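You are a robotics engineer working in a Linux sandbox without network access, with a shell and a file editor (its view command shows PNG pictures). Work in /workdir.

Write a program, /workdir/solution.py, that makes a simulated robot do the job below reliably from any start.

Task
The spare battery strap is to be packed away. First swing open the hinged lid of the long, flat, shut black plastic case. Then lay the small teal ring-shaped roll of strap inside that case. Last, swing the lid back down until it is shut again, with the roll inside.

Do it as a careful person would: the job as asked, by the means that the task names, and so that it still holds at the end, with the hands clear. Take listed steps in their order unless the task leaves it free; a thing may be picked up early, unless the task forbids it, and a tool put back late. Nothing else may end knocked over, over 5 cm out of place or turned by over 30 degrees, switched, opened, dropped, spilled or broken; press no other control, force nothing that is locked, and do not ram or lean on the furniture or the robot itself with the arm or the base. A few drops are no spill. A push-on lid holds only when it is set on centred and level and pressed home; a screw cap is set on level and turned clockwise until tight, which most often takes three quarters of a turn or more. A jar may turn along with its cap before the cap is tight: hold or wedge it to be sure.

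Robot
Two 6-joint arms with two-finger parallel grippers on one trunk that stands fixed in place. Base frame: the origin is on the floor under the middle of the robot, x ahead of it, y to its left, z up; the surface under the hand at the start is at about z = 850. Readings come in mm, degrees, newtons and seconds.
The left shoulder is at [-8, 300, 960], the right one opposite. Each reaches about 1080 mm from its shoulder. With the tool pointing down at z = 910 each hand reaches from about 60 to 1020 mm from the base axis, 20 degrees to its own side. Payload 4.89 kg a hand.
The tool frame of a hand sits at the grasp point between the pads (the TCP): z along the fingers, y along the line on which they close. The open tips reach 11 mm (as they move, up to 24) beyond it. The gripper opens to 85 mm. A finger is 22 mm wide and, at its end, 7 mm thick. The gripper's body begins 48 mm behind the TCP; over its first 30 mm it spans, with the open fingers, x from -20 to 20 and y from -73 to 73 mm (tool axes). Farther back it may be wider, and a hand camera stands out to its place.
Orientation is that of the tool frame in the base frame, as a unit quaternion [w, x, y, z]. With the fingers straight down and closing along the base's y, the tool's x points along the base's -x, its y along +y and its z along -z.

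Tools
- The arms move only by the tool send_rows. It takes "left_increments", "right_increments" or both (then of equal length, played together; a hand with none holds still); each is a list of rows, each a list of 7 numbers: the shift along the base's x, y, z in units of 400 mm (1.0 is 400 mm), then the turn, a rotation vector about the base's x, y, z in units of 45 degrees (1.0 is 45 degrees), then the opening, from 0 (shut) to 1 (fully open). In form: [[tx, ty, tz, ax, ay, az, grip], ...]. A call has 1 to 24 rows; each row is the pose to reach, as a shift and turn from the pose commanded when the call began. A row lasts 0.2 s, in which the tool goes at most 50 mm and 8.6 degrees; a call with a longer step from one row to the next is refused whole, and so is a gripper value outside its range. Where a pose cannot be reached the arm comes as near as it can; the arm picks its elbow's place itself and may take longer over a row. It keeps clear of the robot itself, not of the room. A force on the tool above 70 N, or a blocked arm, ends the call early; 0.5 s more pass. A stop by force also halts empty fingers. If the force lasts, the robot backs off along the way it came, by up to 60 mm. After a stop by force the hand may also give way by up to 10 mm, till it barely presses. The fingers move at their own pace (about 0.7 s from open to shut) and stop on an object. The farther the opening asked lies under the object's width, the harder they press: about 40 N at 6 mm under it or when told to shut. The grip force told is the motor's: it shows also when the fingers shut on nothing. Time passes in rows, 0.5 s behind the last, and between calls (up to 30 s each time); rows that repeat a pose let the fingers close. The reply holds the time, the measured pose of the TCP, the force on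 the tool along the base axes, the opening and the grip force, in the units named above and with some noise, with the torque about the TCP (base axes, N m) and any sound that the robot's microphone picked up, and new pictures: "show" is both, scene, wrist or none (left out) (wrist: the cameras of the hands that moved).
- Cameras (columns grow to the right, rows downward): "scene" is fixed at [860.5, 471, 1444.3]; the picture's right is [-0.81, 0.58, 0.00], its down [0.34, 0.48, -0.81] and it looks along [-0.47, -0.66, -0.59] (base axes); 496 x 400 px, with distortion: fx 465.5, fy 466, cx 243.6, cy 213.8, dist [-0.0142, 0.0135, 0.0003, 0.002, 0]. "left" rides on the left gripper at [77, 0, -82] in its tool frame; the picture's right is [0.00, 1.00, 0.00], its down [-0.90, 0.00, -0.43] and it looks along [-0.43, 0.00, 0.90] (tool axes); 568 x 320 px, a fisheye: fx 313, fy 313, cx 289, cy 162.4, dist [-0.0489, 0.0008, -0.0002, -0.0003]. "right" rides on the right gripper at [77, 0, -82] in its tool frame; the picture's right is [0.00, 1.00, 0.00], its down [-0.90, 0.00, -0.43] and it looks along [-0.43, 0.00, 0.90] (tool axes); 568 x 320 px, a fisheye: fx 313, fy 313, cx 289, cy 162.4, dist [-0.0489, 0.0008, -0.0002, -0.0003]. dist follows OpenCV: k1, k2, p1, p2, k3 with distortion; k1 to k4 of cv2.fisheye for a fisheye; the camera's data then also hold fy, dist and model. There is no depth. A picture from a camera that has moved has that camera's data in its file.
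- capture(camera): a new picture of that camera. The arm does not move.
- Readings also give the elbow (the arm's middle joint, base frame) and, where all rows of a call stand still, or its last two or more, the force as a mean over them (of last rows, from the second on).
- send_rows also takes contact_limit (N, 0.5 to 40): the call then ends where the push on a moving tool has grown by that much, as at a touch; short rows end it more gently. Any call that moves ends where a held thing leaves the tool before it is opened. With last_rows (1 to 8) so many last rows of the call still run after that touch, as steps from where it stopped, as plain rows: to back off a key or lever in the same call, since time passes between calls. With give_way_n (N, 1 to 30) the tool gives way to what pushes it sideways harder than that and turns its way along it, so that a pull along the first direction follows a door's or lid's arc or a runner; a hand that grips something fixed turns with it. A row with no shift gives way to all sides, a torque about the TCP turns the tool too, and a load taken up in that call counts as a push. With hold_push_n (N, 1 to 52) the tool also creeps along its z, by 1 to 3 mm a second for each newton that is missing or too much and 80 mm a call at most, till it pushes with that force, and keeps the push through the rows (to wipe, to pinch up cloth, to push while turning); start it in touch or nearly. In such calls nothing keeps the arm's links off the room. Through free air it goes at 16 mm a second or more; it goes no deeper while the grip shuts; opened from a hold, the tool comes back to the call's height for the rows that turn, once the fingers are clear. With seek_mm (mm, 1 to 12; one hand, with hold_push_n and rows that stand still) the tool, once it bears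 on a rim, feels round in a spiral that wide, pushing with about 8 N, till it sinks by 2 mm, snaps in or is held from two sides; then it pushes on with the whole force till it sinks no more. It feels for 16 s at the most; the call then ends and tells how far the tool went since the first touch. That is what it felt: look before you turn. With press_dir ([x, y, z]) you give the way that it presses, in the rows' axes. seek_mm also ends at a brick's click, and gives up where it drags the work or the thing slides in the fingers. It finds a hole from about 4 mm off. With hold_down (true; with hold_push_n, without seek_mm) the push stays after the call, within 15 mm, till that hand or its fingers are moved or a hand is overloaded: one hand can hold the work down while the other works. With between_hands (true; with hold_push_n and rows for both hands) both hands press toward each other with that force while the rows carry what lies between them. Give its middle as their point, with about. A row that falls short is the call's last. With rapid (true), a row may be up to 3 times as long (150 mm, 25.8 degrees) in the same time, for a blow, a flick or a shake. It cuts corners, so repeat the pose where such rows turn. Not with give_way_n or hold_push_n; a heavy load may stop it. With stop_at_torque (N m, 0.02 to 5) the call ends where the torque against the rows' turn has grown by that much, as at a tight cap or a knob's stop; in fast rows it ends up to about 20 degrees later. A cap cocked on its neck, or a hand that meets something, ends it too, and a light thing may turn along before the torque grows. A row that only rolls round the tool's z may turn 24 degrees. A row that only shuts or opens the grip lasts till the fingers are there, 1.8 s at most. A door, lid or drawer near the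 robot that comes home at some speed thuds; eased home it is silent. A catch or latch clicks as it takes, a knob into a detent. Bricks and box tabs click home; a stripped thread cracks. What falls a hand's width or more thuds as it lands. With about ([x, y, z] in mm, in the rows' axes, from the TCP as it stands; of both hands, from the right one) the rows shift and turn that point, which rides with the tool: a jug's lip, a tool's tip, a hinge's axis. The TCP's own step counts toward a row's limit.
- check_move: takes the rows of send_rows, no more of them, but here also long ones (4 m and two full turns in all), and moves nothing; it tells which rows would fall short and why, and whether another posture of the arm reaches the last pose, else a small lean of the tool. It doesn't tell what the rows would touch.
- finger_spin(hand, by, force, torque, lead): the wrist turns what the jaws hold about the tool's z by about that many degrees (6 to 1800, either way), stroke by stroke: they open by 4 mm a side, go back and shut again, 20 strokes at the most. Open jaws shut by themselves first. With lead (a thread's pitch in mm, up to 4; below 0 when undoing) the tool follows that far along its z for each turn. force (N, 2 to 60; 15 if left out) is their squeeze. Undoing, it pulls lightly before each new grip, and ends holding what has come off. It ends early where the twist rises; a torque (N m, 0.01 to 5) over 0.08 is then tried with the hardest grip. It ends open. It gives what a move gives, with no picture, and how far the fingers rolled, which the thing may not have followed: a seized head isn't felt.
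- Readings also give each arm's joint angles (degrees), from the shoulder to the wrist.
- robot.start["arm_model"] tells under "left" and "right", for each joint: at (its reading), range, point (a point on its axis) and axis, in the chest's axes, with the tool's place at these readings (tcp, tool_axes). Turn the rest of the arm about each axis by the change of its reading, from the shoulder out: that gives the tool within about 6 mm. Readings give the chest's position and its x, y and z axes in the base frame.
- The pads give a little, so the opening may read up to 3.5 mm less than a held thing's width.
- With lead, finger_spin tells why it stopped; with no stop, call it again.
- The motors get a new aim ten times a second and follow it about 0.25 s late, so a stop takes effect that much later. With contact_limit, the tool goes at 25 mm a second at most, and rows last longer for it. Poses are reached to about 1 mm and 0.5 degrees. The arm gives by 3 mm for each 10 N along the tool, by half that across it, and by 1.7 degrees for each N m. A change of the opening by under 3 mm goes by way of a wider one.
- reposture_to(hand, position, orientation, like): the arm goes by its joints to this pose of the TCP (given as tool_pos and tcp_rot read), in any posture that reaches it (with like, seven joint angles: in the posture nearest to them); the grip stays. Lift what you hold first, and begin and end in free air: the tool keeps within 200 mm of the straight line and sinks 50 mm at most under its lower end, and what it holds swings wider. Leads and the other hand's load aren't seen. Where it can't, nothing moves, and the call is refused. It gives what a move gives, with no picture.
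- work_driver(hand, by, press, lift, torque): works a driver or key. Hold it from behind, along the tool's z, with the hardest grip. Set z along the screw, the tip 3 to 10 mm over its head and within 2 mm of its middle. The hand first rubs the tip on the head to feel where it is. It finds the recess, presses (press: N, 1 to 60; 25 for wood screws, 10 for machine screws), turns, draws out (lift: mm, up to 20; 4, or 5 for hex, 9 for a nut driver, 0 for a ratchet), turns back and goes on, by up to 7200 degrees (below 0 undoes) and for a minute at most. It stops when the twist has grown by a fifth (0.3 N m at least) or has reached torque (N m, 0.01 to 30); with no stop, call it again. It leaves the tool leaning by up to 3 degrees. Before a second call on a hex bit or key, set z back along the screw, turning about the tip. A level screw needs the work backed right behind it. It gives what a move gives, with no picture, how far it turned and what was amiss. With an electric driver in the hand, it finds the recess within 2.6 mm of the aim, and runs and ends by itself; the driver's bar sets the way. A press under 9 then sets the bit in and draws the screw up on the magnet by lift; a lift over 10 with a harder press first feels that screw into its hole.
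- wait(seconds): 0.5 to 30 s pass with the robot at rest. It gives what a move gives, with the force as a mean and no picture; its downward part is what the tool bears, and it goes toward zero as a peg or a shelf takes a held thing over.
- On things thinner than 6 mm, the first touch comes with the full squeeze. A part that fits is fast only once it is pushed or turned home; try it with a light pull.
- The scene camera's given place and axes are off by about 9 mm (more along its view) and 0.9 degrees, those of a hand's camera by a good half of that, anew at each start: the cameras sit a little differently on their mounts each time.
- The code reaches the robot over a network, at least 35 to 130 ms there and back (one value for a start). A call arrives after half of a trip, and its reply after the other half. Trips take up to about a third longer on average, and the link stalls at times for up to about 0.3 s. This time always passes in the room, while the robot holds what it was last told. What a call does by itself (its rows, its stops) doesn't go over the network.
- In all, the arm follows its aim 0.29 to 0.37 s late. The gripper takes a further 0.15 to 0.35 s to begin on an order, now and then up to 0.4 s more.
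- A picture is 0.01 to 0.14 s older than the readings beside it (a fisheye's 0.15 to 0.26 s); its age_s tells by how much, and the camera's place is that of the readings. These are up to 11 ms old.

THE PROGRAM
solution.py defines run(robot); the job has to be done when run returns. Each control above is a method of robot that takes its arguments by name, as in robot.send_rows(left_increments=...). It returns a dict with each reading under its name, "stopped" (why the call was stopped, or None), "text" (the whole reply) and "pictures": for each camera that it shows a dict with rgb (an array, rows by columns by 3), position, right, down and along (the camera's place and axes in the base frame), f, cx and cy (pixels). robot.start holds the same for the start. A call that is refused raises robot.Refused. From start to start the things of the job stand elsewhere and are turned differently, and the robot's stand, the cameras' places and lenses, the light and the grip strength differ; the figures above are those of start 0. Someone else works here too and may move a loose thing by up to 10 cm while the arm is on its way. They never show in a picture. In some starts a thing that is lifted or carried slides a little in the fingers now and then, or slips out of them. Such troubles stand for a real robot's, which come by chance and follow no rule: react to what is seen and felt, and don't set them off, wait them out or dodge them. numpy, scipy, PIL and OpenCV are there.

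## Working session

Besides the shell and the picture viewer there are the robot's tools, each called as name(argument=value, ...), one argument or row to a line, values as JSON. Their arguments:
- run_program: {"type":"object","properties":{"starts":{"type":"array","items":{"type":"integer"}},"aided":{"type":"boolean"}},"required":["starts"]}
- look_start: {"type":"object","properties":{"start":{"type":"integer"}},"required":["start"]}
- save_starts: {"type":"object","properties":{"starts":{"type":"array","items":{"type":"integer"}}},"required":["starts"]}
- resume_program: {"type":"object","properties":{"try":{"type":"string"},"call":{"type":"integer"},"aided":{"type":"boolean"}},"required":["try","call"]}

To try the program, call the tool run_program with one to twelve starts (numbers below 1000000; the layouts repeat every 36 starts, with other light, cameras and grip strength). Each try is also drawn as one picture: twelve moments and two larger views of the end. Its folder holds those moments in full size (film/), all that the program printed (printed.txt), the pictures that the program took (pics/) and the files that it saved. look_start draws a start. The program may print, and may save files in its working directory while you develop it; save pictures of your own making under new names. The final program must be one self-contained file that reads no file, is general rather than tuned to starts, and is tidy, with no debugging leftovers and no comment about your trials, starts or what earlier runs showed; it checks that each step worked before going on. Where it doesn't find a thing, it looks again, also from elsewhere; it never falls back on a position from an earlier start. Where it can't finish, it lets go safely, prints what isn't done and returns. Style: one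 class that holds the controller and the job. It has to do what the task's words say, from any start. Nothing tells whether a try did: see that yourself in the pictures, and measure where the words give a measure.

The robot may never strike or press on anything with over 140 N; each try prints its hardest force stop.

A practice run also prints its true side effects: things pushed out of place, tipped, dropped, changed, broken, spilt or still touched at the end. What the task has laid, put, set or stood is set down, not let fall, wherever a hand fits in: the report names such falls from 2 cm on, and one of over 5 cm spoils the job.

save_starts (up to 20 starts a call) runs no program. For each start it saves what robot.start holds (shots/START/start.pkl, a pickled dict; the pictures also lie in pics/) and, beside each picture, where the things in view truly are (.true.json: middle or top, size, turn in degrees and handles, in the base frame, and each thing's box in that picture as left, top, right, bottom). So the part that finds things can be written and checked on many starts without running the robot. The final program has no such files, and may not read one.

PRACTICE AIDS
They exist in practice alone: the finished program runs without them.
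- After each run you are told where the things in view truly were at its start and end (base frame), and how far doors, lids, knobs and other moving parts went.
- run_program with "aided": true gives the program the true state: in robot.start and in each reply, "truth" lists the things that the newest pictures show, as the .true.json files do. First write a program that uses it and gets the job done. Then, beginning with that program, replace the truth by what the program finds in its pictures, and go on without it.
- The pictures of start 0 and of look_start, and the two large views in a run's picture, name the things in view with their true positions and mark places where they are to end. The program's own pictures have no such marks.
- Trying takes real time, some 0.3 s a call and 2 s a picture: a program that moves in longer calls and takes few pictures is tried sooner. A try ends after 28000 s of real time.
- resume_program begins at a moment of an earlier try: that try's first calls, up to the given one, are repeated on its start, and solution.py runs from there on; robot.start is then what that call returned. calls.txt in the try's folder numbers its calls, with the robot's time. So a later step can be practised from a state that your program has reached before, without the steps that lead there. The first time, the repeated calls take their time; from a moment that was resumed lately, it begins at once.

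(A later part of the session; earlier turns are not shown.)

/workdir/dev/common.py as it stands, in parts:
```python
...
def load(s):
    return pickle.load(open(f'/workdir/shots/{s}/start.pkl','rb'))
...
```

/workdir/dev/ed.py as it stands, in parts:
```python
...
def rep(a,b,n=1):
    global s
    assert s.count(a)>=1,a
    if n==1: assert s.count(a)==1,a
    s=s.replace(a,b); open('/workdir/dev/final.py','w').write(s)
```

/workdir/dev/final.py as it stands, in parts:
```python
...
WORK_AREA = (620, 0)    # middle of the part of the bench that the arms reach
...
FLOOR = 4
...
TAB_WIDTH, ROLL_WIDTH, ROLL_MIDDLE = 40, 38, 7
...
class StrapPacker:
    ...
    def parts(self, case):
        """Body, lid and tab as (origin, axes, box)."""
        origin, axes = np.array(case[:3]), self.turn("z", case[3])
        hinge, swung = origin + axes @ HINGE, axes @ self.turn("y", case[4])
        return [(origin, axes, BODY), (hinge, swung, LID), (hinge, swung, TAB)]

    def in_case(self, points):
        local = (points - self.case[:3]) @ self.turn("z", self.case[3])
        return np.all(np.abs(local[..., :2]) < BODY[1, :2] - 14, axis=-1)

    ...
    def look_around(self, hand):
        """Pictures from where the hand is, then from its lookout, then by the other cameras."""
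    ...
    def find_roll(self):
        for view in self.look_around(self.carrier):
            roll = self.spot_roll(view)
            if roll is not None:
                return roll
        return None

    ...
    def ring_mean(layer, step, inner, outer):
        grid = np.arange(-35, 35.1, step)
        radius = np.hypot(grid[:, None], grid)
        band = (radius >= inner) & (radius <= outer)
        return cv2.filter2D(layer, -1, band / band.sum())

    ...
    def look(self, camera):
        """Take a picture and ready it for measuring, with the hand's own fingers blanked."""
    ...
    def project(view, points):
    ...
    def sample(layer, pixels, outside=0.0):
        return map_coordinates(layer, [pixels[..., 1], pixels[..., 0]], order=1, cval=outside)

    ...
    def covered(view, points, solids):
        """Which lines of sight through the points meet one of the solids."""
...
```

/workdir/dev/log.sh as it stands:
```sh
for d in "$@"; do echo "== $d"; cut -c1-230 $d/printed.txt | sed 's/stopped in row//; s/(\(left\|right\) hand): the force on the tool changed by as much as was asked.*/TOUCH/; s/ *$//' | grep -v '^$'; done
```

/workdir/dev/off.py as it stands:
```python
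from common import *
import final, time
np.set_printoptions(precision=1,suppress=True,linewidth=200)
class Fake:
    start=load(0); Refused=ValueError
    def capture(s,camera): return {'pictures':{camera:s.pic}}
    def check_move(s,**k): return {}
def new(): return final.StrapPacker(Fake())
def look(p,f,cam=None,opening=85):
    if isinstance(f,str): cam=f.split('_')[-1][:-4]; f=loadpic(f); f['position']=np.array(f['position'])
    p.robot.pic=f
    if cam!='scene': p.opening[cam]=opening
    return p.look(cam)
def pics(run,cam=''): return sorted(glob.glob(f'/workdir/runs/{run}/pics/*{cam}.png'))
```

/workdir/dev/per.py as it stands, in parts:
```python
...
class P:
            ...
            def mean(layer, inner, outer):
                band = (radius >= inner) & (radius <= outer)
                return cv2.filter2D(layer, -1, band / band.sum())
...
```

```bash
cd /workdir; bash dev/log.sh runs/012_start37 | head -70; ls runs/012_start37 runs/012_start37/pics | grep -v json | head -50
```

```text
== runs/012_start37
   calibrate left [  1.2  -1.  -11.9   0.    0.    0.1] 0.69
   calibrate left [  1.2  -1.1 -10.7   0.   -0.   -0.1] 0.83
   calibrate left [  1.3  -1.2 -10.5   0.   -0.1  -0.2] 1.00
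   calibrate right [0.8 1.5 7.5 0.  0.1 0.2] 0.56
   calibrate right [ 0.8  1.6  7.8  0.   0.  -0. ] 0.98
>> find_case t 11.9
   find_case [ 669.  -175.   849.6    0.     0.1] 0.89
   track_case True [ 669.3 -174.8  849.6   -0.    -0.3] q=0.89 other -0 0.89
   spot_roll [688.5  48.5 856.6]
>> lift_lid_by_tab t 19.1
   track_case True [ 669.9 -174.6  849.6    0.1   -0. ] q=0.83 other -0 0.83
   grip right 54 -> 54.0 0.0N
   grip right 35 -> 40.1 13.6N
   move right [ 648.6 -174.5 1005.9] err 0.6 F [-1.2  1.   2.9] w 40.1
   grip right 54 -> 54.1 0.1N
   move right [ 607.8 -176.8 1112. ] err 2.4 F [-0.4 -0.7 -0.6] w 85.2
   track_case True [ 670.5 -173.7  848.6    0.    52.2] q=0.92 other 52 0.92
   spot_roll [689.   50.  855.6]
>> push_lid_open t 39.0
   grip right 0 -> 0.0 16.7N
   move right [ 660.4 -173.  1042.8] err 2.4 F [ 0.4 -0.1 -0.6] w 0.0
   track_case True [ 670.5 -174.1  848.6   -0.1   91. ] q=0.98 other 91 0.98
   spot_roll [688.5  49.5 855.6]
   spot_roll [688.5  45.  855.6]
>> pick_roll t 61.1
   choose_grasp (-15, 10) clutter 0.0 gap 31
   move left [399.5 200.6 957.3] err 1.5 F [-0.2 -0.7 -0.8] w 85.3
   route 1 gap 43
   move left [686.8  47.  958.1] err 1.6 F [-0.6 -0.4  0.4] w 85.3
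   spot_roll [688.5  46.  855.6]
   choose_grasp (-15, 10) clutter 0.0 gap 32
   route 1 gap 44
   move left [686.7  47.3 870.8] err 6.3 F [-0.2 -1.   0.3] w 58.3   11 TOUCH
   touch_down -0.8 at [686.7  47.3 870.8]
   spot_roll [690.   46.5 855.6]
   grip left 0 -> 38.6 21.6N
>> lay_roll t 85.3
   track_case True [ 669.7 -174.8  848.7    0.1   92. ] q=0.99 other 92 0.99
   route 1 gap 12
   move left [ 659.6 -119.   920. ] err 6.1 F [-0.2 -0.4  0.5] w 0.1   12 (left hand): the held thing left the tool; the commanded pose is now the measured one
   grip left 58 -> 58.0 0.0N
   move left [ 660.2 -120.7  958.8] err 1.9 F [ 0.7 -0.2 -0.3] w 58.0
   grip left 85 -> 85.3 0.0N
   spot_roll [1015.   446.5  855.7]
>> pick_roll t 93.1
   choose_grasp (30, 20) clutter 14.0 gap 427
   route 3 gap 44
   move left [1012.4  446.6  958.8] err 2.0 F [ 0.6  0.7 -0.2] w 85.3
   spot_roll None
   spot_roll None
   route 1 gap 266
   move left [399.8 202.3 958.3] err 2.3 F [ 0.9 -0.4 -0.7] w 85.3
   move left [ 399.4  202.2 1119.6] err 2.3 F [0.  0.5 0.2] w 85.3
   spot_roll None
   move left [ 399.8  202.4 1120. ] err 2.4 F [ 0.3 -0.1  0.1] w 85.3
   spot_roll None
   move left [ 399.6  201.8 1120. ] err 1.8 F [ 0.5  0.3 -0.1] w 85.3
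   spot_roll None
   spot_roll None
   spot_roll None
   move left [ 399.6  201.8 1119.9] err 1.8 F [ 0.1 -0.7 -0.2] w 85.3
   track_case True [ 670.3 -174.   848.4   -0.1   91.3] q=0.93 other 91 0.93
   spot_roll None
   spot_roll None
   move left [ 399.6  201.8 1119.9] err 1.8 F [-0.2 -0.9  0. ] w 85.3
   spot_roll None
   move left [ 399.6  202.2 1120.3] err 2.3 F [ 0.2  0.2 -0.1] w 85.3
   spot_roll None
   move left [ 399.5  201.7 1119.6] err 1.8 F [ 0.2 -1.4 -0.1] w 85.3
runs/012_start37:
calls.txt
film
film.png
pics
printed.txt
solution.py

runs/012_start37/pics:
000_left.png
000_right.png
000_scene.png
001_left.png
003_left.png
006_left.png
007_right.png
010_right.png
011_right.png
015_right.png
017_right.png
027_right.png
037_right.png
040_left.png
045_left.png
054_left.png
057_right.png
063_left.png
073_left.png
074_left.png
079_left.png
082_left.png
084_left.png
085_right.png
086_scene.png
089_right.png
092_left.png
094_left.png
096_left.png
099_left.png
100_right.png
101_scene.png
104_right.png
107_left.png
109_left.png
111_left.png
114_left.png
115_right.png
116_scene.png
119_right.png
122_left.png
```

```bash
cd /workdir; cat dev/mont.py; sed -n 52,75p runs/012_start37/calls.txt | cut -c1-200; P=runs/012_start37/pics; python3 dev/mont.py /tmp/m.png 2 1.5 1 $P/063_left.png $P/073_left.png $P/079_left.png $P/082_left.png $P/085_right.png $P/089_right.png
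```

```text
import sys, cv2, numpy as np
# usage: mont.py out ncols scale gamma files...
out,n,sc,g=sys.argv[1],int(sys.argv[2]),float(sys.argv[3]),float(sys.argv[4])
ims=[cv2.imread(f) for f in sys.argv[5:]]
H=max(i.shape[0] for i in ims);W=max(i.shape[1] for i in ims)
o=[]
for f,i in zip(sys.argv[5:],ims):
    c=np.zeros((H,W,3),np.uint8);c[:i.shape[0],:i.shape[1]]=(255*(i/255.)**g).astype(np.uint8)
    c=cv2.resize(c,None,fx=sc,fy=sc,interpolation=cv2.INTER_CUBIC if sc>1 else cv2.INTER_AREA)
    cv2.putText(c,f.replace('runs/','').replace('pics/','')[-32:],(3,12),0,0.45,(0,255,0),1);o.append(c)
while len(o)%n:o.append(np.zeros_like(o[0]))
cv2.imwrite(out,np.vstack([np.hstack(o[i:i+n]) for i in range(0,len(o),n)]))
52 93.5 s check_move
53 93.6 s check_move
54 93.6 s check_move
55 93.7 s check_move
56 99.2 s send_rows
57 102.8 s send_rows
58 102.9 s capture
59 103.0 s capture
60 108.6 s send_rows
61 111.5 s send_rows
62 114.1 s send_rows
63 114.2 s capture
64 116.9 s send_rows
65 117.0 s capture
66 121.1 s send_rows
67 121.2 s capture
68 121.4 s capture
69 121.5 s capture
70 124.1 s send_rows
71 127.1 s send_rows
72 127.2 s capture
73 130.4 s send_rows
74 130.5 s capture
75 131.8 s send_rows
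```

View /tmp/m.png

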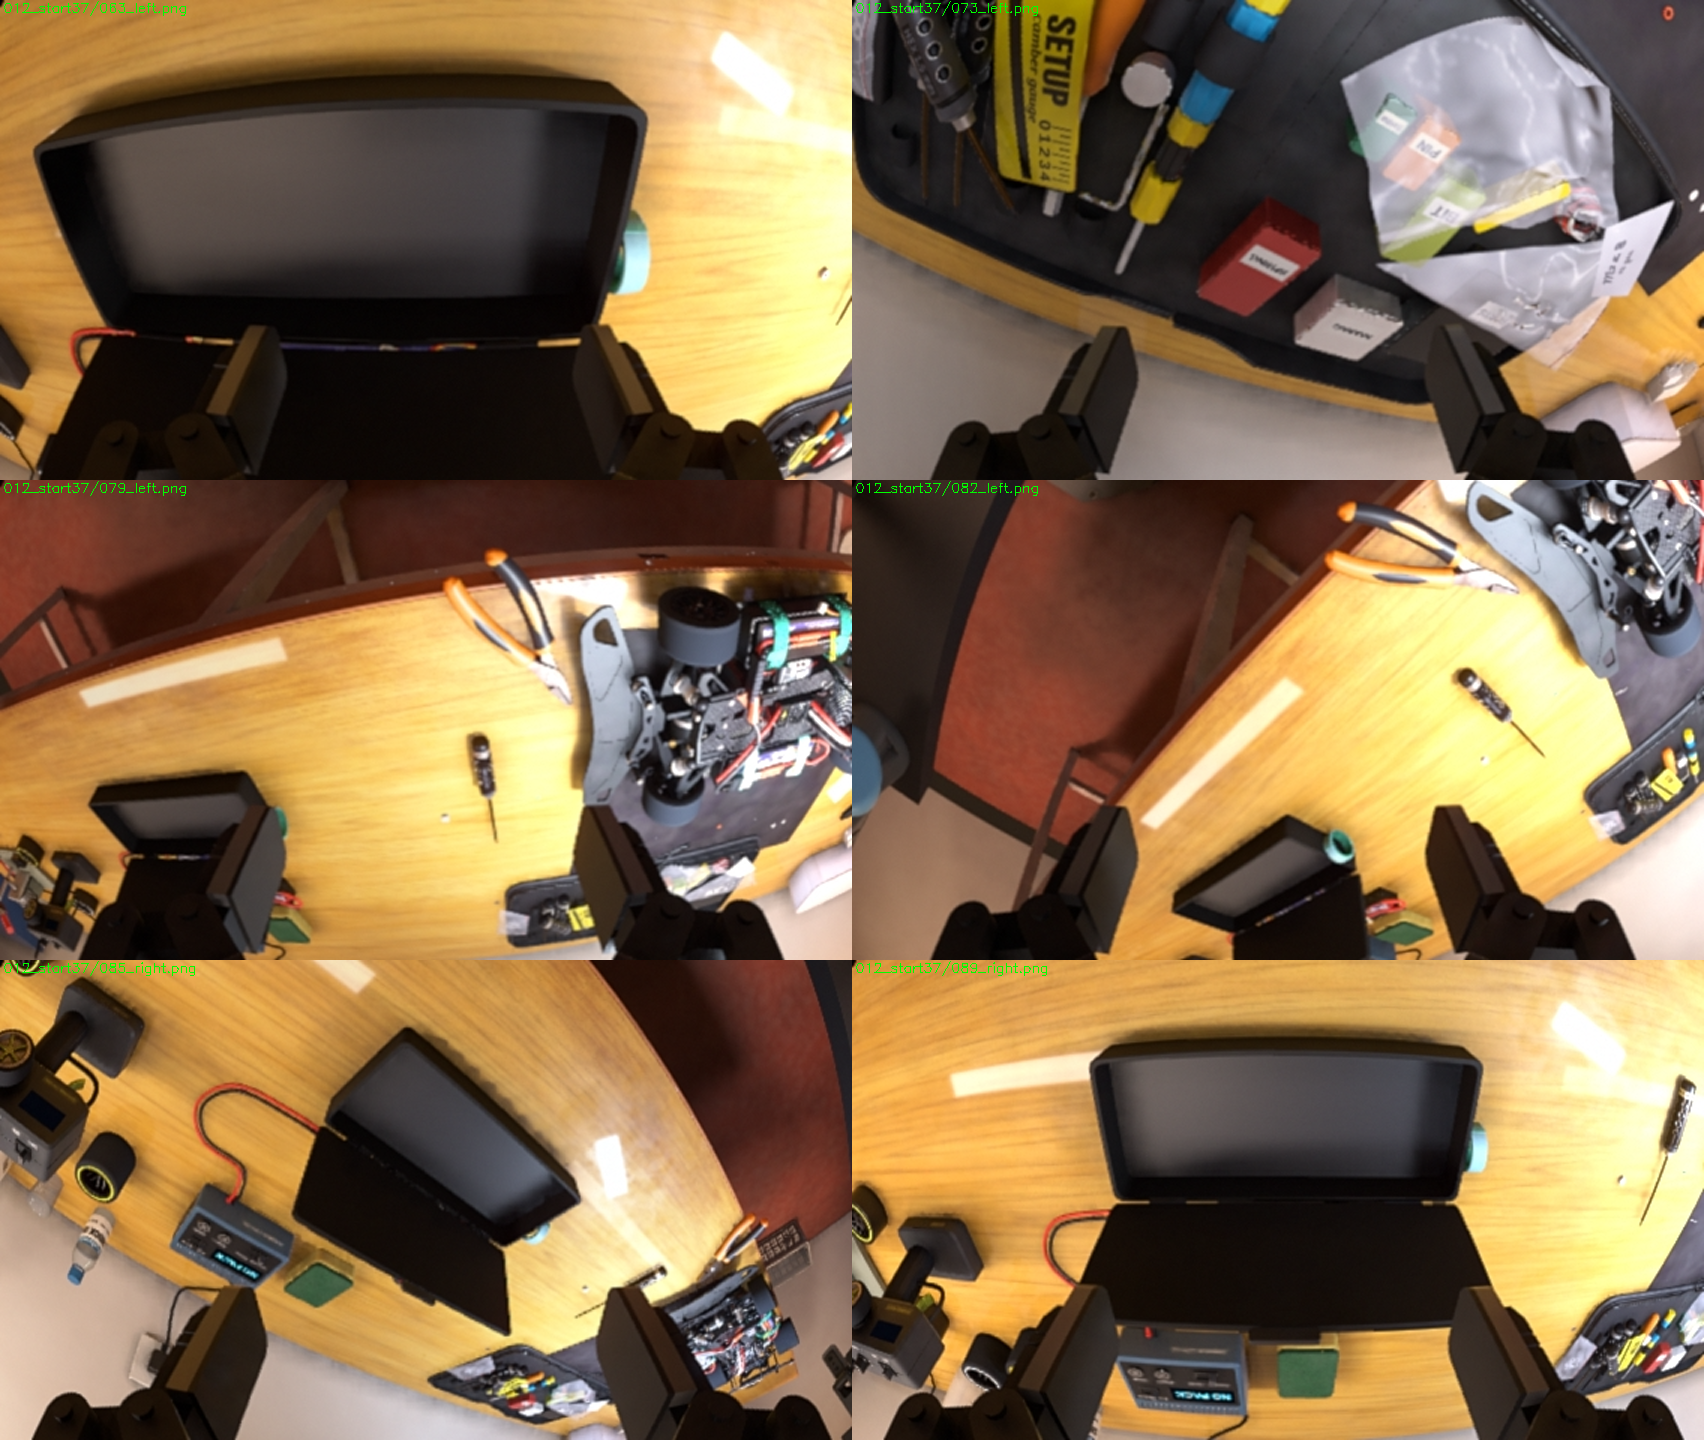

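```bash
cd /workdir/dev; cp final.py final_v1.py; cat common.py ed.py; nproc; ls ../runs/012_start40/pics | head -8; ls ../shots/3/pics; cat ../shots/3/pics/000_left.true.json | head -c 1500; ls ../runs/*/pics/*.png | wc -l
```

```text
import pickle, json, glob, numpy as np
def load(s):
    return pickle.load(open(f'/workdir/shots/{s}/start.pkl','rb'))
def truth(s):
    out={}
    for c in ('scene','left','right'):
        for t in json.load(open(f'/workdir/shots/{s}/pics/000_{c}.true.json'))['things']:
            k=t['name']+('_in' if 'top' in t else '')
            out.setdefault(k,dict(t,seen=[]))
            if 'box' in t: out[k]['seen'].append(c)
    return out
import cv2
def project(pic,P):
    P=np.asarray(P,float); A=np.array([pic['right'],pic['down'],pic['along']],float)
    q=(P-np.asarray(pic['position']))@A.T
    k=list(pic.get('dist',[0]*5))
    if pic.get('model')=='fisheye':
        r=np.hypot(q[...,0],q[...,1])+1e-9; th=np.arctan2(r,q[...,2]); t2=th*th
        s=th*(1+t2*(k[0]+t2*(k[1]+t2*(k[2]+t2*k[3]))))/r
        x,y=q[...,0]*s,q[...,1]*s
    else:
        a,b=q[...,0]/q[...,2],q[...,1]/q[...,2]; r2=a*a+b*b; s=1+r2*(k[0]+r2*(k[1]+r2*k[4]))
        x=a*s+2*k[2]*a*b+k[3]*(r2+2*a*a); y=b*s+k[2]*(r2+2*b*b)+2*k[3]*a*b
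    return np.stack([pic['cx']+pic['f']*x,pic['cy']+pic.get('fy',pic['f'])*y],-1)
def topview(pic,x0,x1,y0,y1,z,res):
    X,Y=np.meshgrid(np.arange(x0,x1,res),np.arange(y0,y1,res),indexing='ij')
    uv=project(pic,np.stack([X,Y,np.full_like(X,z,dtype=float)],-1)).astype(np.float32)
    return cv2.remap(pic['rgb'],uv[...,0],uv[...,1],cv2.INTER_CUBIC)
def loadpic(f):
    p=json.load(open(f.replace('.png','.json'))); p['rgb']=cv2.imread(f)[:,:,::-1].copy(); return p
def ray(pic,uv):
    K=np.array([[pic['f'],0,pic['cx']],[0,pic['fy'],pic['cy']],[0,0,1.]]); uv=np.array(uv,float).reshape(-1,1,2); D=np.array(pic['dist'],float)
    n=(cv2.fisheye.undistortPoints(uv,K,D) if pic['model']=='fisheye' else cv2.undistortPoints(uv,K,D)).reshape(-1,2)
    d=np.c_[n,np.ones(len(n))]@np.array([pic['right'],pic['down'],pic['along']]); return d/np.linalg.norm(d,axis=1)[:,None]
def tri(obs):
    A=np.zeros((3,3));b=np.zeros(3);L=[]
    for pic,uv in obs:
        d=ray(pic,uv)[0];M=np.eye(3)-np.outer(d,d);A+=M;b+=M@pic['position'];L.append((M,pic['position']))
    p=np.linalg.solve(A,b);return np.round(p),[round(np.linalg.norm(M@(p-o)),1) for M,o in L]
from scipy.spatial.transform import Rotation as Rot
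def snaps(run):
    out={}
    for f in sorted(glob.glob(f'/workdir/runs/{run}/snap_*.pkl')):
        _,n,c,tag=f.split('/')[-1][:-4].split('_',3); r=pickle.load(open(f,'rb')); p=dict(r['pictures'][c]); p['cam']=c
        p['truth']={t['name']+('_in' if 'top' in t else ''):t for t in r.get('truth',[])}
        out[c[0]+'_'+tag]=p
    return out
RUNS=['005_start10']+[f'007_start{s}' for s in (5,6,7,8,19,26)]
def edges(lo,hi,n=12):
    lo,hi=np.array(lo,float),np.array(hi,float);E=[]
    for a in range(3):
        for i in (0,1):
            for j in (0,1):
                p=np.zeros((n,3));p[:,a]=np.linspace(lo[a],hi[a],n);p[:,(a+1)%3]=(lo,hi)[i][(a+1)%3];p[:,(a+2)%3]=(lo,hi)[j][(a+2)%3];E.append(p)
    return E
s=open('/workdir/dev/final.py').read()
def rep(a,b,n=1):
    global s
    assert s.count(a)>=1,a
    if n==1: assert s.count(a)==1,a
    s=s.replace(a,b); open('/workdir/dev/final.py','w').write(s)
2
000_left.json
000_left.png
000_right.json
000_right.png
000_scene.json
000_scene.png
001_left.json
001_left.png
000_left.json
000_left.png
000_left.true.json
000_right.json
000_right.png
000_right.true.json
000_scene.json
000_scene.png
000_scene.true.json
{"time_s": 0.0, "things": [{"name": "battery case lid", "centre": [569.0, -175.0, 888.0], "handles": [[504.0, -175.0, 887.0]], "moves": "turns", "axis": [0.0, 1.0, 0.0], "pivot": [628.0, -175.0, 887.0], "now": -0.0, "shut_open": [0.0, 92.0], "box": [8, 68, 148, 165]}, {"name": "hook and loop roll", "centre": [894.0, 52.0, 856.0], "size": [38.0, 38.0, 12.0], "yaw": 60.0, "tilt": 0, "foot_top_z": [850.0, 862.0], "box": [220, 274, 243, 294]}, {"name": "battery case", "top": [569.0, -175.0, 854.0], "size": [256.0, 106.0], "yaw": -90.0}, {"name": "transmitter power switch", "centre": [707.0, -533.0, 1042.0], "handles": [[707.0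, -533.0, 1043.0]], "moves": "slides", "axis": [0.0, -1.0, 0.0], "now": 0.0, "shut_open": [0.0, 8.0]}, {"name": "steering trim knob", "centre": [707.0, -582.0, 1043.0], "handles": [[707.0, -582.0, 1045.0]], "moves": "turns", "axis": [0.0, 0.0, -1.0], "pivot": [707.0, -582.0, 1036.0], "now": -0.0, "shut_open": [-90.0, 90.0]}, {"name": "steering wheel", "centre": [666.0, -594.0, 1002.0], "handles": [[665.0, -594.0, 1002.0]], "moves": "turns", "axis": [1.0, 0.0, 0.0], "pivot": [680.0, -594.0, 1002.0], "now": 0.0, "shut_open": [0.0, 35.0]}, {"name": "throttle trigger", "centre": [710.0, -541.0, 951.0], "handles": [[710.0, -538.0, 945.0]], "moves": "turns", "axis": [-1.0, 0.0, 0.0], "pivot": [710.0, -544.0, 972.0], "now": -0.0, "shut_open": [0.0, 24.0], "box": [-32, 201, -21, 215]}, {"name": "hex driver", "centre": [589.0, 217.0, 859.0], "size": [175.0, 18.0, 18.0859
```

```bash
cd /workdir/dev; diff final.py final_v1.py && echo same; cat > e1.py <<'EOF'
from ed import rep
import ed
s=ed.s
a=s.index("    def find_roll(self):"); b=s.index("    @staticmethod\n    def ring_mean")
rep(s[a:b], '''    def find_roll(self):
        for view in self.look_around(self.carrier):
            roll = self.spot_roll(view)
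            if roll is not None:
                return roll
        return None

    def spot_roll(self, view):
        """Where the roll is, however it lies, or None."""
        ring = self.spot_ring(view)
        patch = self.spot_patch(view) if ring is None else None
        return ring if patch is None else patch.mean(0)

    def spot_ring(self, view):
        """The middle of the roll if it lies flat on bare bench or in the case, or None."""
        centre = WORK_AREA
        for span, step in ((650, 2.5), (50, 1.0)):
            points, pixels = self.level_grid(view, centre, ROLL_MIDDLE, span, step)
            teal = cv2.GaussianBlur(self.sample(view["teal"], pixels), (0, 0), 2 / step)
            bare = self.ring_mean(self.sample(view["bare"], pixels, 1.0), step, 27, 35)
            score = (self.ring_mean(teal, step, 15.5, 19.5) - self.ring_mean(teal, step, 27, 35)
                     - 0.5 * self.ring_mean(teal, step, 0, 6))
            score *= np.clip(0.5 + 1.5 * bare + self.in_case(points), 0, 1)
            centre = points.reshape(-1, 3)[score.argmax()]
        self.dbg = score.max(), centre
        return centre if score.max() > 0.45 else None

    def spot_patch(self, view):
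        """The points of a teal patch of the roll's size amid bare bench and case, or None."""
        step, found = 2.5, []
        points, pixels = self.level_grid(view, WORK_AREA, FLOOR + ROLL_WIDTH / 2, 650, step)
        teal = self.sample(view["teal"], pixels) > 0.5
        count, labels = cv2.connectedComponents(self.grown(teal, 1))
        sizes = np.bincount(labels[teal], minlength=count) * step ** 2
        self.dbg2 = []
        for label in np.flatnonzero((sizes > 200) & (sizes < 2500)):
            patch = teal & (labels == label)
            border = self.grown(patch, 8) > self.grown(patch, 3)
            clear = ((self.sample(view["bare"], pixels[border]) > 0.5)
                     | self.covered(view, points[border], self.parts(self.case)))
            self.dbg2.append((points[patch].mean(0), sizes[label], clear.mean(), np.linalg.eigvalsh(np.cov(points[patch][:, :2].T)) ** .5))
            if clear.mean() > 0.7:
                found.append(points[patch])
        return max(found, key=len, default=None)

    def level_grid(self, view, centre, height, span, step):
        """A grid at that height over the bench and its pixels, but for those seen too flatly."""
        grid = np.arange(-span, span + 0.1, step)
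        points = np.dstack(np.broadcast_arrays(centre[0] + grid[:, None], centre[1] + grid,
                                               self.case[2] + height))
        pixels, sight = self.project(view, points), view["eye"] - points
        pixels[np.hypot(sight[..., 0], sight[..., 1]) > 2.2 * sight[..., 2]] = -1
        return points, pixels

    @staticmethod
    def grown(mask, cells):
        return cv2.dilate(np.uint8(mask), np.ones((2 * cells + 1,) * 2))

''')
EOF
python3 e1.py
cat > t_patch.py <<'EOF'
from off import *
import re,sys,os
out=[]
for run in sorted(os.listdir('/workdir/runs')):
    if run[:3] not in sys.argv[1:]: continue
    T=open(f'/workdir/runs/{run}/printed.txt').read()
    tc=[np.array(m.split(),float) for m in re.findall(r'track_case True \[(.*?)\]',T)]
    r0=np.array(re.findall(r'spot_roll \[(.*?)\]',T)[0].split(),float)
    p=new(); p.case=tc[2].copy(); p.case[4]=91
    for f in pics(run):
        v=look(p,f); p.bench_views=[]
        p.spot_ring(v); p.spot_patch(v)
        out.append((f,p.case,r0,v['eye'],p.dbg,p.dbg2))
pickle.dump(out,open('/tmp/patch_%s.pkl'%sys.argv[1],'wb'))
EOF
time (python3 t_patch.py 011 010 & python3 t_patch.py 012; wait)
```

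```text
same
real	1m19.112s
user	2m5.701s
sys	0m13.379s
```

```bash
cd /workdir/dev; cat > t_patch2.py <<'EOF'
import pickle,numpy as np,collections
np.set_printoptions(precision=0,suppress=True,linewidth=200)
D=pickle.load(open('/tmp/patch_011.pkl','rb'))+pickle.load(open('/tmp/patch_012.pkl','rb'))
T=[];F=[];RS=[];RF=[]
for f,case,r0,eye,(sc,c),P in D:
    true=lambda c: np.linalg.norm(c[:2]-r0[:2])<45 or np.linalg.norm(c[:2]-case[:2])<130 and abs(c[0]-case[0])<65
    (RS if true(c) else RF).append((round(float(sc),2),f[14:],c))
    for c,a,cl,sd in P: (T if true(c) else F).append((round(cl,2),a,f[14:],c,sd))
print(len(D),len(T),len(F))
print('true clear',np.percentile([t[0] for t in T],[0,1,5,25,50])*100,'area',np.percentile([t[1] for t in T],[0,5,50,95,100]))
for t in sorted(T,key=lambda t:t[0])[:6]: print(' T',*t)
for t in [t for t in sorted(F,key=lambda t:-t[0]) if not('start37' in t[2] and int(t[2].split('/')[-1][:3])>90)][:45]: print(' F',*t)
print('ring true',np.percentile([t[0] for t in RS],[0,5,10,25,50])*100)
for t in [t for t in sorted(RF,key=lambda t:-t[0]) if not('start37' in t[1] and int(t[1].split('/')[-1][:3])>90)][:30]: print(' RF',*t)
EOF
python3 t_patch2.py
```

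```text
543 337 1242
true clear [  7.  18.  42.  83. 100.] area [ 300.  599.  888. 1377. 1700.]
 T 0.07 300.0 012_start44/pics/005_right.png [682. 125. 870.] [3. 9.]
 T 0.08 300.0 012_start44/pics/006_right.png [682. 126. 870.] [3. 9.]
 T 0.18 1112.5 012_start39/pics/000_right.png [881.  39. 870.] [10. 12.]
 T 0.18 1118.75 012_start39/pics/005_right.png [881.  39. 870.] [10. 12.]
 T 0.19 1118.75 012_start39/pics/004_right.png [881.  39. 870.] [10. 12.]
 T 0.21 593.75 010_start36/pics/014_right.png [674.  61. 877.] [ 7. 11.]
 F 1.0 331.25 010_start36/pics/014_right.png [ 911. -231.  877.] [5. 6.]
 F 1.0 1000.0 010_start36/pics/017_right.png [ 907. -249.  877.] [ 5. 17.]
 F 1.0 437.5 010_start36/pics/020_right.png [ 910. -233.  877.] [7. 7.]
 F 1.0 481.25 010_start36/pics/023_right.png [ 911. -232.  877.] [7. 9.]
 F 1.0 268.75 011_start38/pics/009_right.png [ 990. -268.  871.] [3. 8.]
 F 1.0 1662.5 011_start43/pics/009_right.png [ 963. -149.  871.] [ 8. 18.]
 F 1.0 1687.5 011_start43/pics/010_right.png [ 963. -149.  871.] [ 8. 17.]
 F 1.0 1293.75 011_start43/pics/048_right.png [980. 139. 871.] [ 9. 12.]
 F 1.0 950.0 011_start56/pics/081_left.png [928.  56. 870.] [10. 13.]
 F 1.0 2362.5 012_start37/pics/010_right.png [ 958. -149.  872.] [11. 18.]
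 F 1.0 2393.75 012_start37/pics/011_right.png [ 957. -149.  872.] [11. 18.]
 F 1.0 2025.0 012_start37/pics/082_left.png [686. -34. 872.] [ 9. 19.]
 F 1.0 1506.25 012_start37/pics/084_left.png [689. -37. 872.] [ 7. 17.]
 F 1.0 425.0 012_start37/pics/085_right.png [686. -19. 872.] [ 4. 11.]
 F 1.0 1006.25 012_start37/pics/086_scene.png [682. -40. 872.] [ 7. 11.]
 F 1.0 650.0 012_start37/pics/089_right.png [688. -27. 872.] [ 5. 11.]
 F 1.0 968.75 012_start40/pics/062_left.png [665.  14. 870.] [10. 13.]
 F 1.0 650.0 012_start40/pics/066_left.png [672.  14. 870.] [10. 12.]
 F 1.0 875.0 012_start41/pics/065_left.png [693.  77. 872.] [10. 13.]
 F 1.0 637.5 012_start41/pics/069_left.png [698.  77. 872.] [11. 13.]
 F 1.0 600.0 012_start44/pics/005_right.png [ 915. -198.  870.] [ 4. 15.]
 F 1.0 318.75 012_start44/pics/006_right.png [ 917. -216.  870.] [3. 9.]
 F 1.0 243.75 012_start44/pics/006_right.png [ 916. -181.  870.] [4. 6.]
 F 1.0 425.0 012_start48/pics/000_scene.png [1143. -580.  871.] [ 7. 15.]
 F 1.0 1156.25 012_start51/pics/000_scene.png [569.  73. 870.] [11. 13.]
 F 1.0 1343.75 012_start51/pics/009_right.png [ 923. -256.  870.] [ 6. 20.]
 F 1.0 1437.5 012_start51/pics/010_right.png [ 923. -255.  870.] [ 6. 21.]
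 F 1.0 662.5 012_start53/pics/056_left.png [565. 126. 871.] [11. 12.]
 F 0.99 700.0 011_start56/pics/092_left.png [932.  56. 870.] [11. 13.]
 F 0.96 318.75 010_start42/pics/019_right.png [ 854. -281.  877.] [ 2. 16.]
 F 0.96 300.0 010_start42/pics/023_right.png [ 855. -281.  877.] [ 2. 16.]
 F 0.96 875.0 012_start53/pics/000_scene.png [1196. -560.  871.] [ 7. 17.]
 F 0.93 612.5 012_start37/pics/063_left.png [691. -26. 872.] [ 5. 11.]
 F 0.88 462.5 012_start37/pics/079_left.png [678. -22. 872.] [ 3. 14.]
 F 0.88 1031.25 012_start39/pics/060_right.png [943.  96. 870.] [12. 12.]
 F 0.84 887.5 011_start56/pics/107_left.png [924.  58. 870.] [ 9. 12.]
 F 0.82 762.5 012_start40/pics/075_left.png [666.  15. 870.] [ 9. 12.]
 F 0.82 762.5 012_start53/pics/065_left.png [559. 128. 871.] [ 9. 13.]
 F 0.81 743.75 012_start41/pics/077_left.png [692.  77. 872.] [ 9. 12.]
 F 0.79 950.0 011_start43/pics/098_left.png [977. 148. 871.] [ 9. 12.]
 F 0.78 500.0 012_start53/pics/049_left.png [568. 125. 871.] [10. 11.]
 F 0.72 537.5 010_start36/pics/000_scene.png [424. 643. 877.] [ 5. 10.]
 F 0.72 450.0 011_start38/pics/112_right.png [992. 102. 871.] [ 4. 12.]
 F 0.71 862.5 012_start44/pics/037_left.png [900. -95. 870.] [ 7. 11.]
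 F 0.7 1862.5 012_start48/pics/035_left.png [911. -90. 871.] [12. 14.]
ring true [19. 45. 57. 73. 82.]
 RF 0.92 011_start38/pics/082_left.png [952.  44. 855.]
 RF 0.9 011_start38/pics/093_left.png [952.  44. 855.]
 RF 0.9 011_start56/pics/081_left.png [941.  54. 854.]
 RF 0.89 012_start40/pics/062_left.png [682.  14. 854.]
 RF 0.89 012_start41/pics/065_left.png [708.  76. 856.]
 RF 0.85 011_start56/pics/092_left.png [940.  54. 854.]
 RF 0.84 012_start40/pics/066_left.png [679.  14. 854.]
 RF 0.84 012_start41/pics/069_left.png [705.  76. 856.]
 RF 0.8 012_start41/pics/077_left.png [708.  76. 856.]
 RF 0.8 012_start53/pics/056_left.png [572. 124. 855.]
 RF 0.79 011_start56/pics/107_left.png [942.  54. 854.]
 RF 0.79 012_start40/pics/075_left.png [684.  15. 854.]
 RF 0.77 012_start53/pics/049_left.png [570. 124. 855.]
 RF 0.76 012_start53/pics/065_left.png [574. 124. 855.]
 RF 0.67 011_start38/pics/109_left.png [955.  46. 855.]
 RF 0.66 012_start53/pics/052_left.png [570. 124. 855.]
 RF 0.62 012_start39/pics/060_right.png [971. 119. 854.]
 RF 0.38 011_start38/pics/044_left.png [1010.  411.  855.]
 RF 0.36 011_start38/pics/006_left.png [1010.  410.  855.]
 RF 0.36 012_start40/pics/004_right.png [896. 380. 854.]
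 RF 0.35 011_start38/pics/112_right.png [1024.  116.  855.]
 RF 0.35 012_start37/pics/085_right.png [700. -15. 856.]
 RF 0.35 012_start51/pics/058_right.png [619. 195. 854.]
 RF 0.34 011_start38/pics/040_left.png [498. 620. 855.]
 RF 0.34 011_start38/pics/042_left.png [550. 638. 855.]
 RF 0.34 011_start45/pics/058_right.png [876.  46. 853.]
 RF 0.33 011_start43/pics/040_left.png [500. 624. 855.]
 RF 0.33 012_start40/pics/000_right.png [895. 378. 854.]
 RF 0.32 011_start43/pics/003_left.png [499. 624. 855.]
 RF 0.32 011_start43/pics/042_left.png [500. 624. 855.]
```

```bash
cd /workdir; R=runs; python3 dev/mont.py /tmp/m.png 2 1.4 1 $R/012_start44/pics/037_left.png $R/012_start48/pics/035_left.png $R/010_start42/pics/019_right.png $R/012_start53/pics/000_scene.png
```

```text
(no output)
```

View /tmp/m.png

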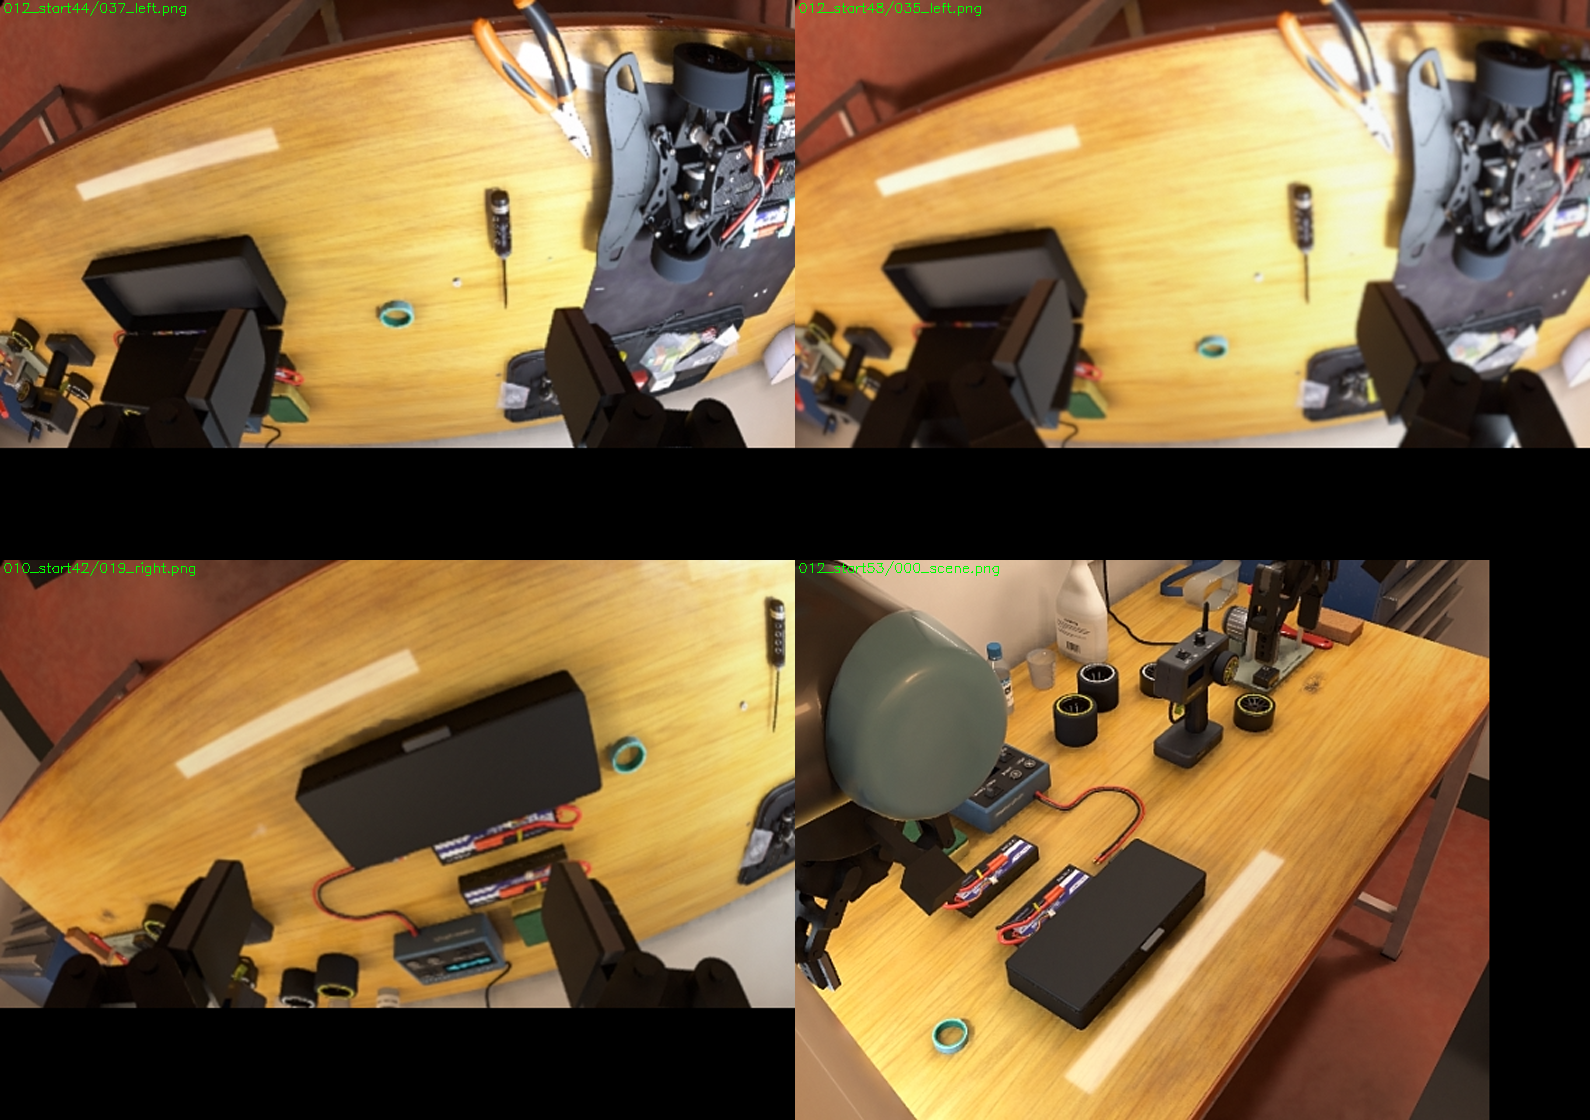

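```bash
cd /workdir/dev; cat > e2.py <<'EOF'
from ed import rep
rep("np.linalg.eigvalsh(np.cov(points[patch][:, :2].T)) ** .5))", "np.r_[np.linalg.eigvalsh(np.cov(points[patch][:, :2].T)) ** .5, 100*np.percentile(np.nan_to_num(self.sample(view['light'], pixels[patch])), [50,80])]))")
EOF
python3 e2.py; (python3 t_patch.py 011 & python3 t_patch.py 012; wait)
cat >> t_patch2.py <<'EOF'
print('----')
print('true light50',np.percentile([t[4][2] for t in T if t[0]>.6],[0,1,5,25,50]),'light80',np.percentile([t[4][3] for t in T if t[0]>.6],[0,1,5,25,50]))
for t in sorted([t for t in T if t[0]>.6],key=lambda t:t[4][3])[:5]: print(' T',*t)
for t in [t for t in sorted(F,key=lambda t:-t[4][3]) if t[0]>.45 and not('start37' in t[2] and int(t[2].split('/')[-1][:3])>90)][:50]: print(' F',*t)
EOF
python3 t_patch2.py | sed -n '/----/,$p'
```

```text
----
true light50 [ 0.  0. 56. 71. 79.] light80 [ 0. 68. 75. 84. 89.]
 T 0.82 575.0 012_start54/pics/000_right.png [761. -10. 870.] [ 8. 11.  0.  0.]
 T 0.82 612.5 012_start54/pics/004_right.png [762. -10. 870.] [ 8. 11.  0.  0.]
 T 0.79 843.75 012_start41/pics/056_left.png [867. 112. 872.] [ 9. 12. 59. 68.]
 T 0.77 731.25 012_start52/pics/049_left.png [527.  26. 870.] [ 9. 12. 54. 69.]
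 T 0.78 837.5 012_start54/pics/051_left.png [759.   5. 870.] [ 9. 12. 58. 69.]
 F 1.0 425.0 012_start37/pics/085_right.png [686. -19. 872.] [  4.  11.  99. 107.]
 F 0.93 612.5 012_start37/pics/063_left.png [691. -26. 872.] [  5.  11.  97. 104.]
 F 1.0 650.0 012_start37/pics/089_right.png [688. -27. 872.] [  5.  11.  93. 101.]
 F 1.0 1006.25 012_start37/pics/086_scene.png [682. -40. 872.] [ 7. 11. 85. 99.]
 F 1.0 1156.25 012_start51/pics/000_scene.png [569.  73. 870.] [11. 13. 84. 98.]
 F 0.49 256.25 011_start46/pics/049_right.png [788. 234. 870.] [ 2.  9. 91. 96.]
 F 0.54 918.75 011_start49/pics/000_scene.png [ 10. 635. 871.] [ 6. 14. 88. 95.]
 F 0.58 350.0 012_start44/pics/054_right.png [727. 184. 870.] [ 3. 11. 84. 95.]
 F 1.0 662.5 012_start53/pics/056_left.png [565. 126. 871.] [11. 12. 82. 94.]
 F 0.51 1150.0 011_start49/pics/000_scene.png [415. 627. 871.] [ 7. 14. 74. 93.]
 F 0.6 1568.75 011_start43/pics/044_left.png [967. 158. 871.] [ 9. 14. 81. 92.]
 F 0.68 418.75 012_start53/pics/052_left.png [569. 123. 871.] [11. 12. 85. 92.]
 F 0.99 700.0 011_start56/pics/092_left.png [932.  56. 870.] [11. 13. 81. 91.]
 F 0.66 1581.25 011_start43/pics/006_left.png [968. 157. 871.] [ 9. 14. 82. 91.]
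 F 0.66 1368.75 011_start43/pics/042_left.png [965. 155. 871.] [ 9. 12. 84. 91.]
 F 0.88 1031.25 012_start39/pics/060_right.png [943.  96. 870.] [12. 12. 83. 91.]
 F 0.72 450.0 011_start38/pics/112_right.png [992. 102. 871.] [ 4. 12. 89. 91.]
 F 0.66 1362.5 011_start43/pics/040_left.png [965. 155. 871.] [ 9. 12. 84. 91.]
 F 1.0 950.0 011_start56/pics/081_left.png [928.  56. 870.] [10. 13. 77. 90.]
 F 1.0 1506.25 012_start37/pics/084_left.png [689. -37. 872.] [ 7. 17. 72. 90.]
 F 0.65 1368.75 011_start43/pics/003_left.png [966. 155. 871.] [ 9. 12. 83. 90.]
 F 0.59 518.75 011_start45/pics/058_right.png [853.  38. 869.] [ 4. 14. 63. 89.]
 F 1.0 637.5 012_start41/pics/069_left.png [698.  77. 872.] [11. 13. 79. 88.]
 F 1.0 968.75 012_start40/pics/062_left.png [665.  14. 870.] [10. 13. 73. 88.]
 F 1.0 875.0 012_start41/pics/065_left.png [693.  77. 872.] [10. 13. 77. 87.]
 F 1.0 650.0 012_start40/pics/066_left.png [672.  14. 870.] [10. 12. 77. 87.]
 F 1.0 2025.0 012_start37/pics/082_left.png [686. -34. 872.] [ 9. 19. 68. 85.]
 F 0.78 500.0 012_start53/pics/049_left.png [568. 125. 871.] [10. 11. 79. 85.]
 F 1.0 1293.75 011_start43/pics/048_right.png [980. 139. 871.] [ 9. 12. 80. 85.]
 F 0.52 1825.0 012_start40/pics/000_scene.png [ 71. -91. 870.] [ 6. 36. 81. 85.]
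 F 0.48 543.75 012_start41/pics/059_right.png [925. 184. 872.] [ 3. 16. 70. 84.]
 F 0.82 762.5 012_start53/pics/065_left.png [559. 128. 871.] [ 9. 13. 61. 82.]
 F 0.96 875.0 012_start53/pics/000_scene.png [1196. -560.  871.] [ 7. 17. 63. 74.]
 F 0.62 493.75 012_start53/pics/068_right.png [ 918. -300.  871.] [ 2. 35. 73. 74.]
 F 0.55 356.25 012_start40/pics/056_right.png [850.  53. 870.] [ 3. 11. 57. 73.]
 F 0.58 475.0 011_start56/pics/111_right.png [980. 112. 870.] [ 3. 14. 61. 72.]
 F 0.57 287.5 011_start43/pics/048_right.png [ 984. -347.  871.] [ 4. 24. 71. 72.]
 F 0.79 950.0 011_start43/pics/098_left.png [977. 148. 871.] [ 9. 12. 55. 72.]
 F 0.62 1043.75 012_start53/pics/004_right.png [ 884. -204.  871.] [ 5. 20. 70. 72.]
 F 0.61 1131.25 012_start53/pics/005_right.png [ 884. -207.  871.] [ 5. 21. 70. 72.]
 F 0.53 437.5 011_start56/pics/075_right.png [964.  38. 870.] [ 3. 11. 62. 72.]
 F 0.49 2468.75 012_start51/pics/058_right.png [ 922. -290.  870.] [23. 51. 69. 72.]
 F 1.0 268.75 011_start38/pics/009_right.png [ 990. -268.  871.] [ 3.  8. 70. 71.]
 F 0.49 2375.0 012_start40/pics/000_scene.png [ 905. -322.  870.] [41. 46. 70. 71.]
 F 1.0 425.0 012_start48/pics/000_scene.png [1143. -580.  871.] [ 7. 15. 62. 71.]
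 F 0.63 256.25 011_start38/pics/048_right.png [1048. -345.  871.] [ 3. 22. 70. 71.]
 F 1.0 1343.75 012_start51/pics/009_right.png [ 923. -256.  870.] [ 6. 20. 68. 71.]
 F 0.52 450.0 012_start52/pics/000_right.png [ 899. -404.  870.] [ 6. 39. 70. 70.]
 F 0.53 493.75 012_start52/pics/002_right.png [ 897. -403.  870.] [ 7. 40. 69. 70.]
 F 0.84 887.5 011_start56/pics/107_left.png [924.  58. 870.] [ 9. 12. 62. 70.]
```

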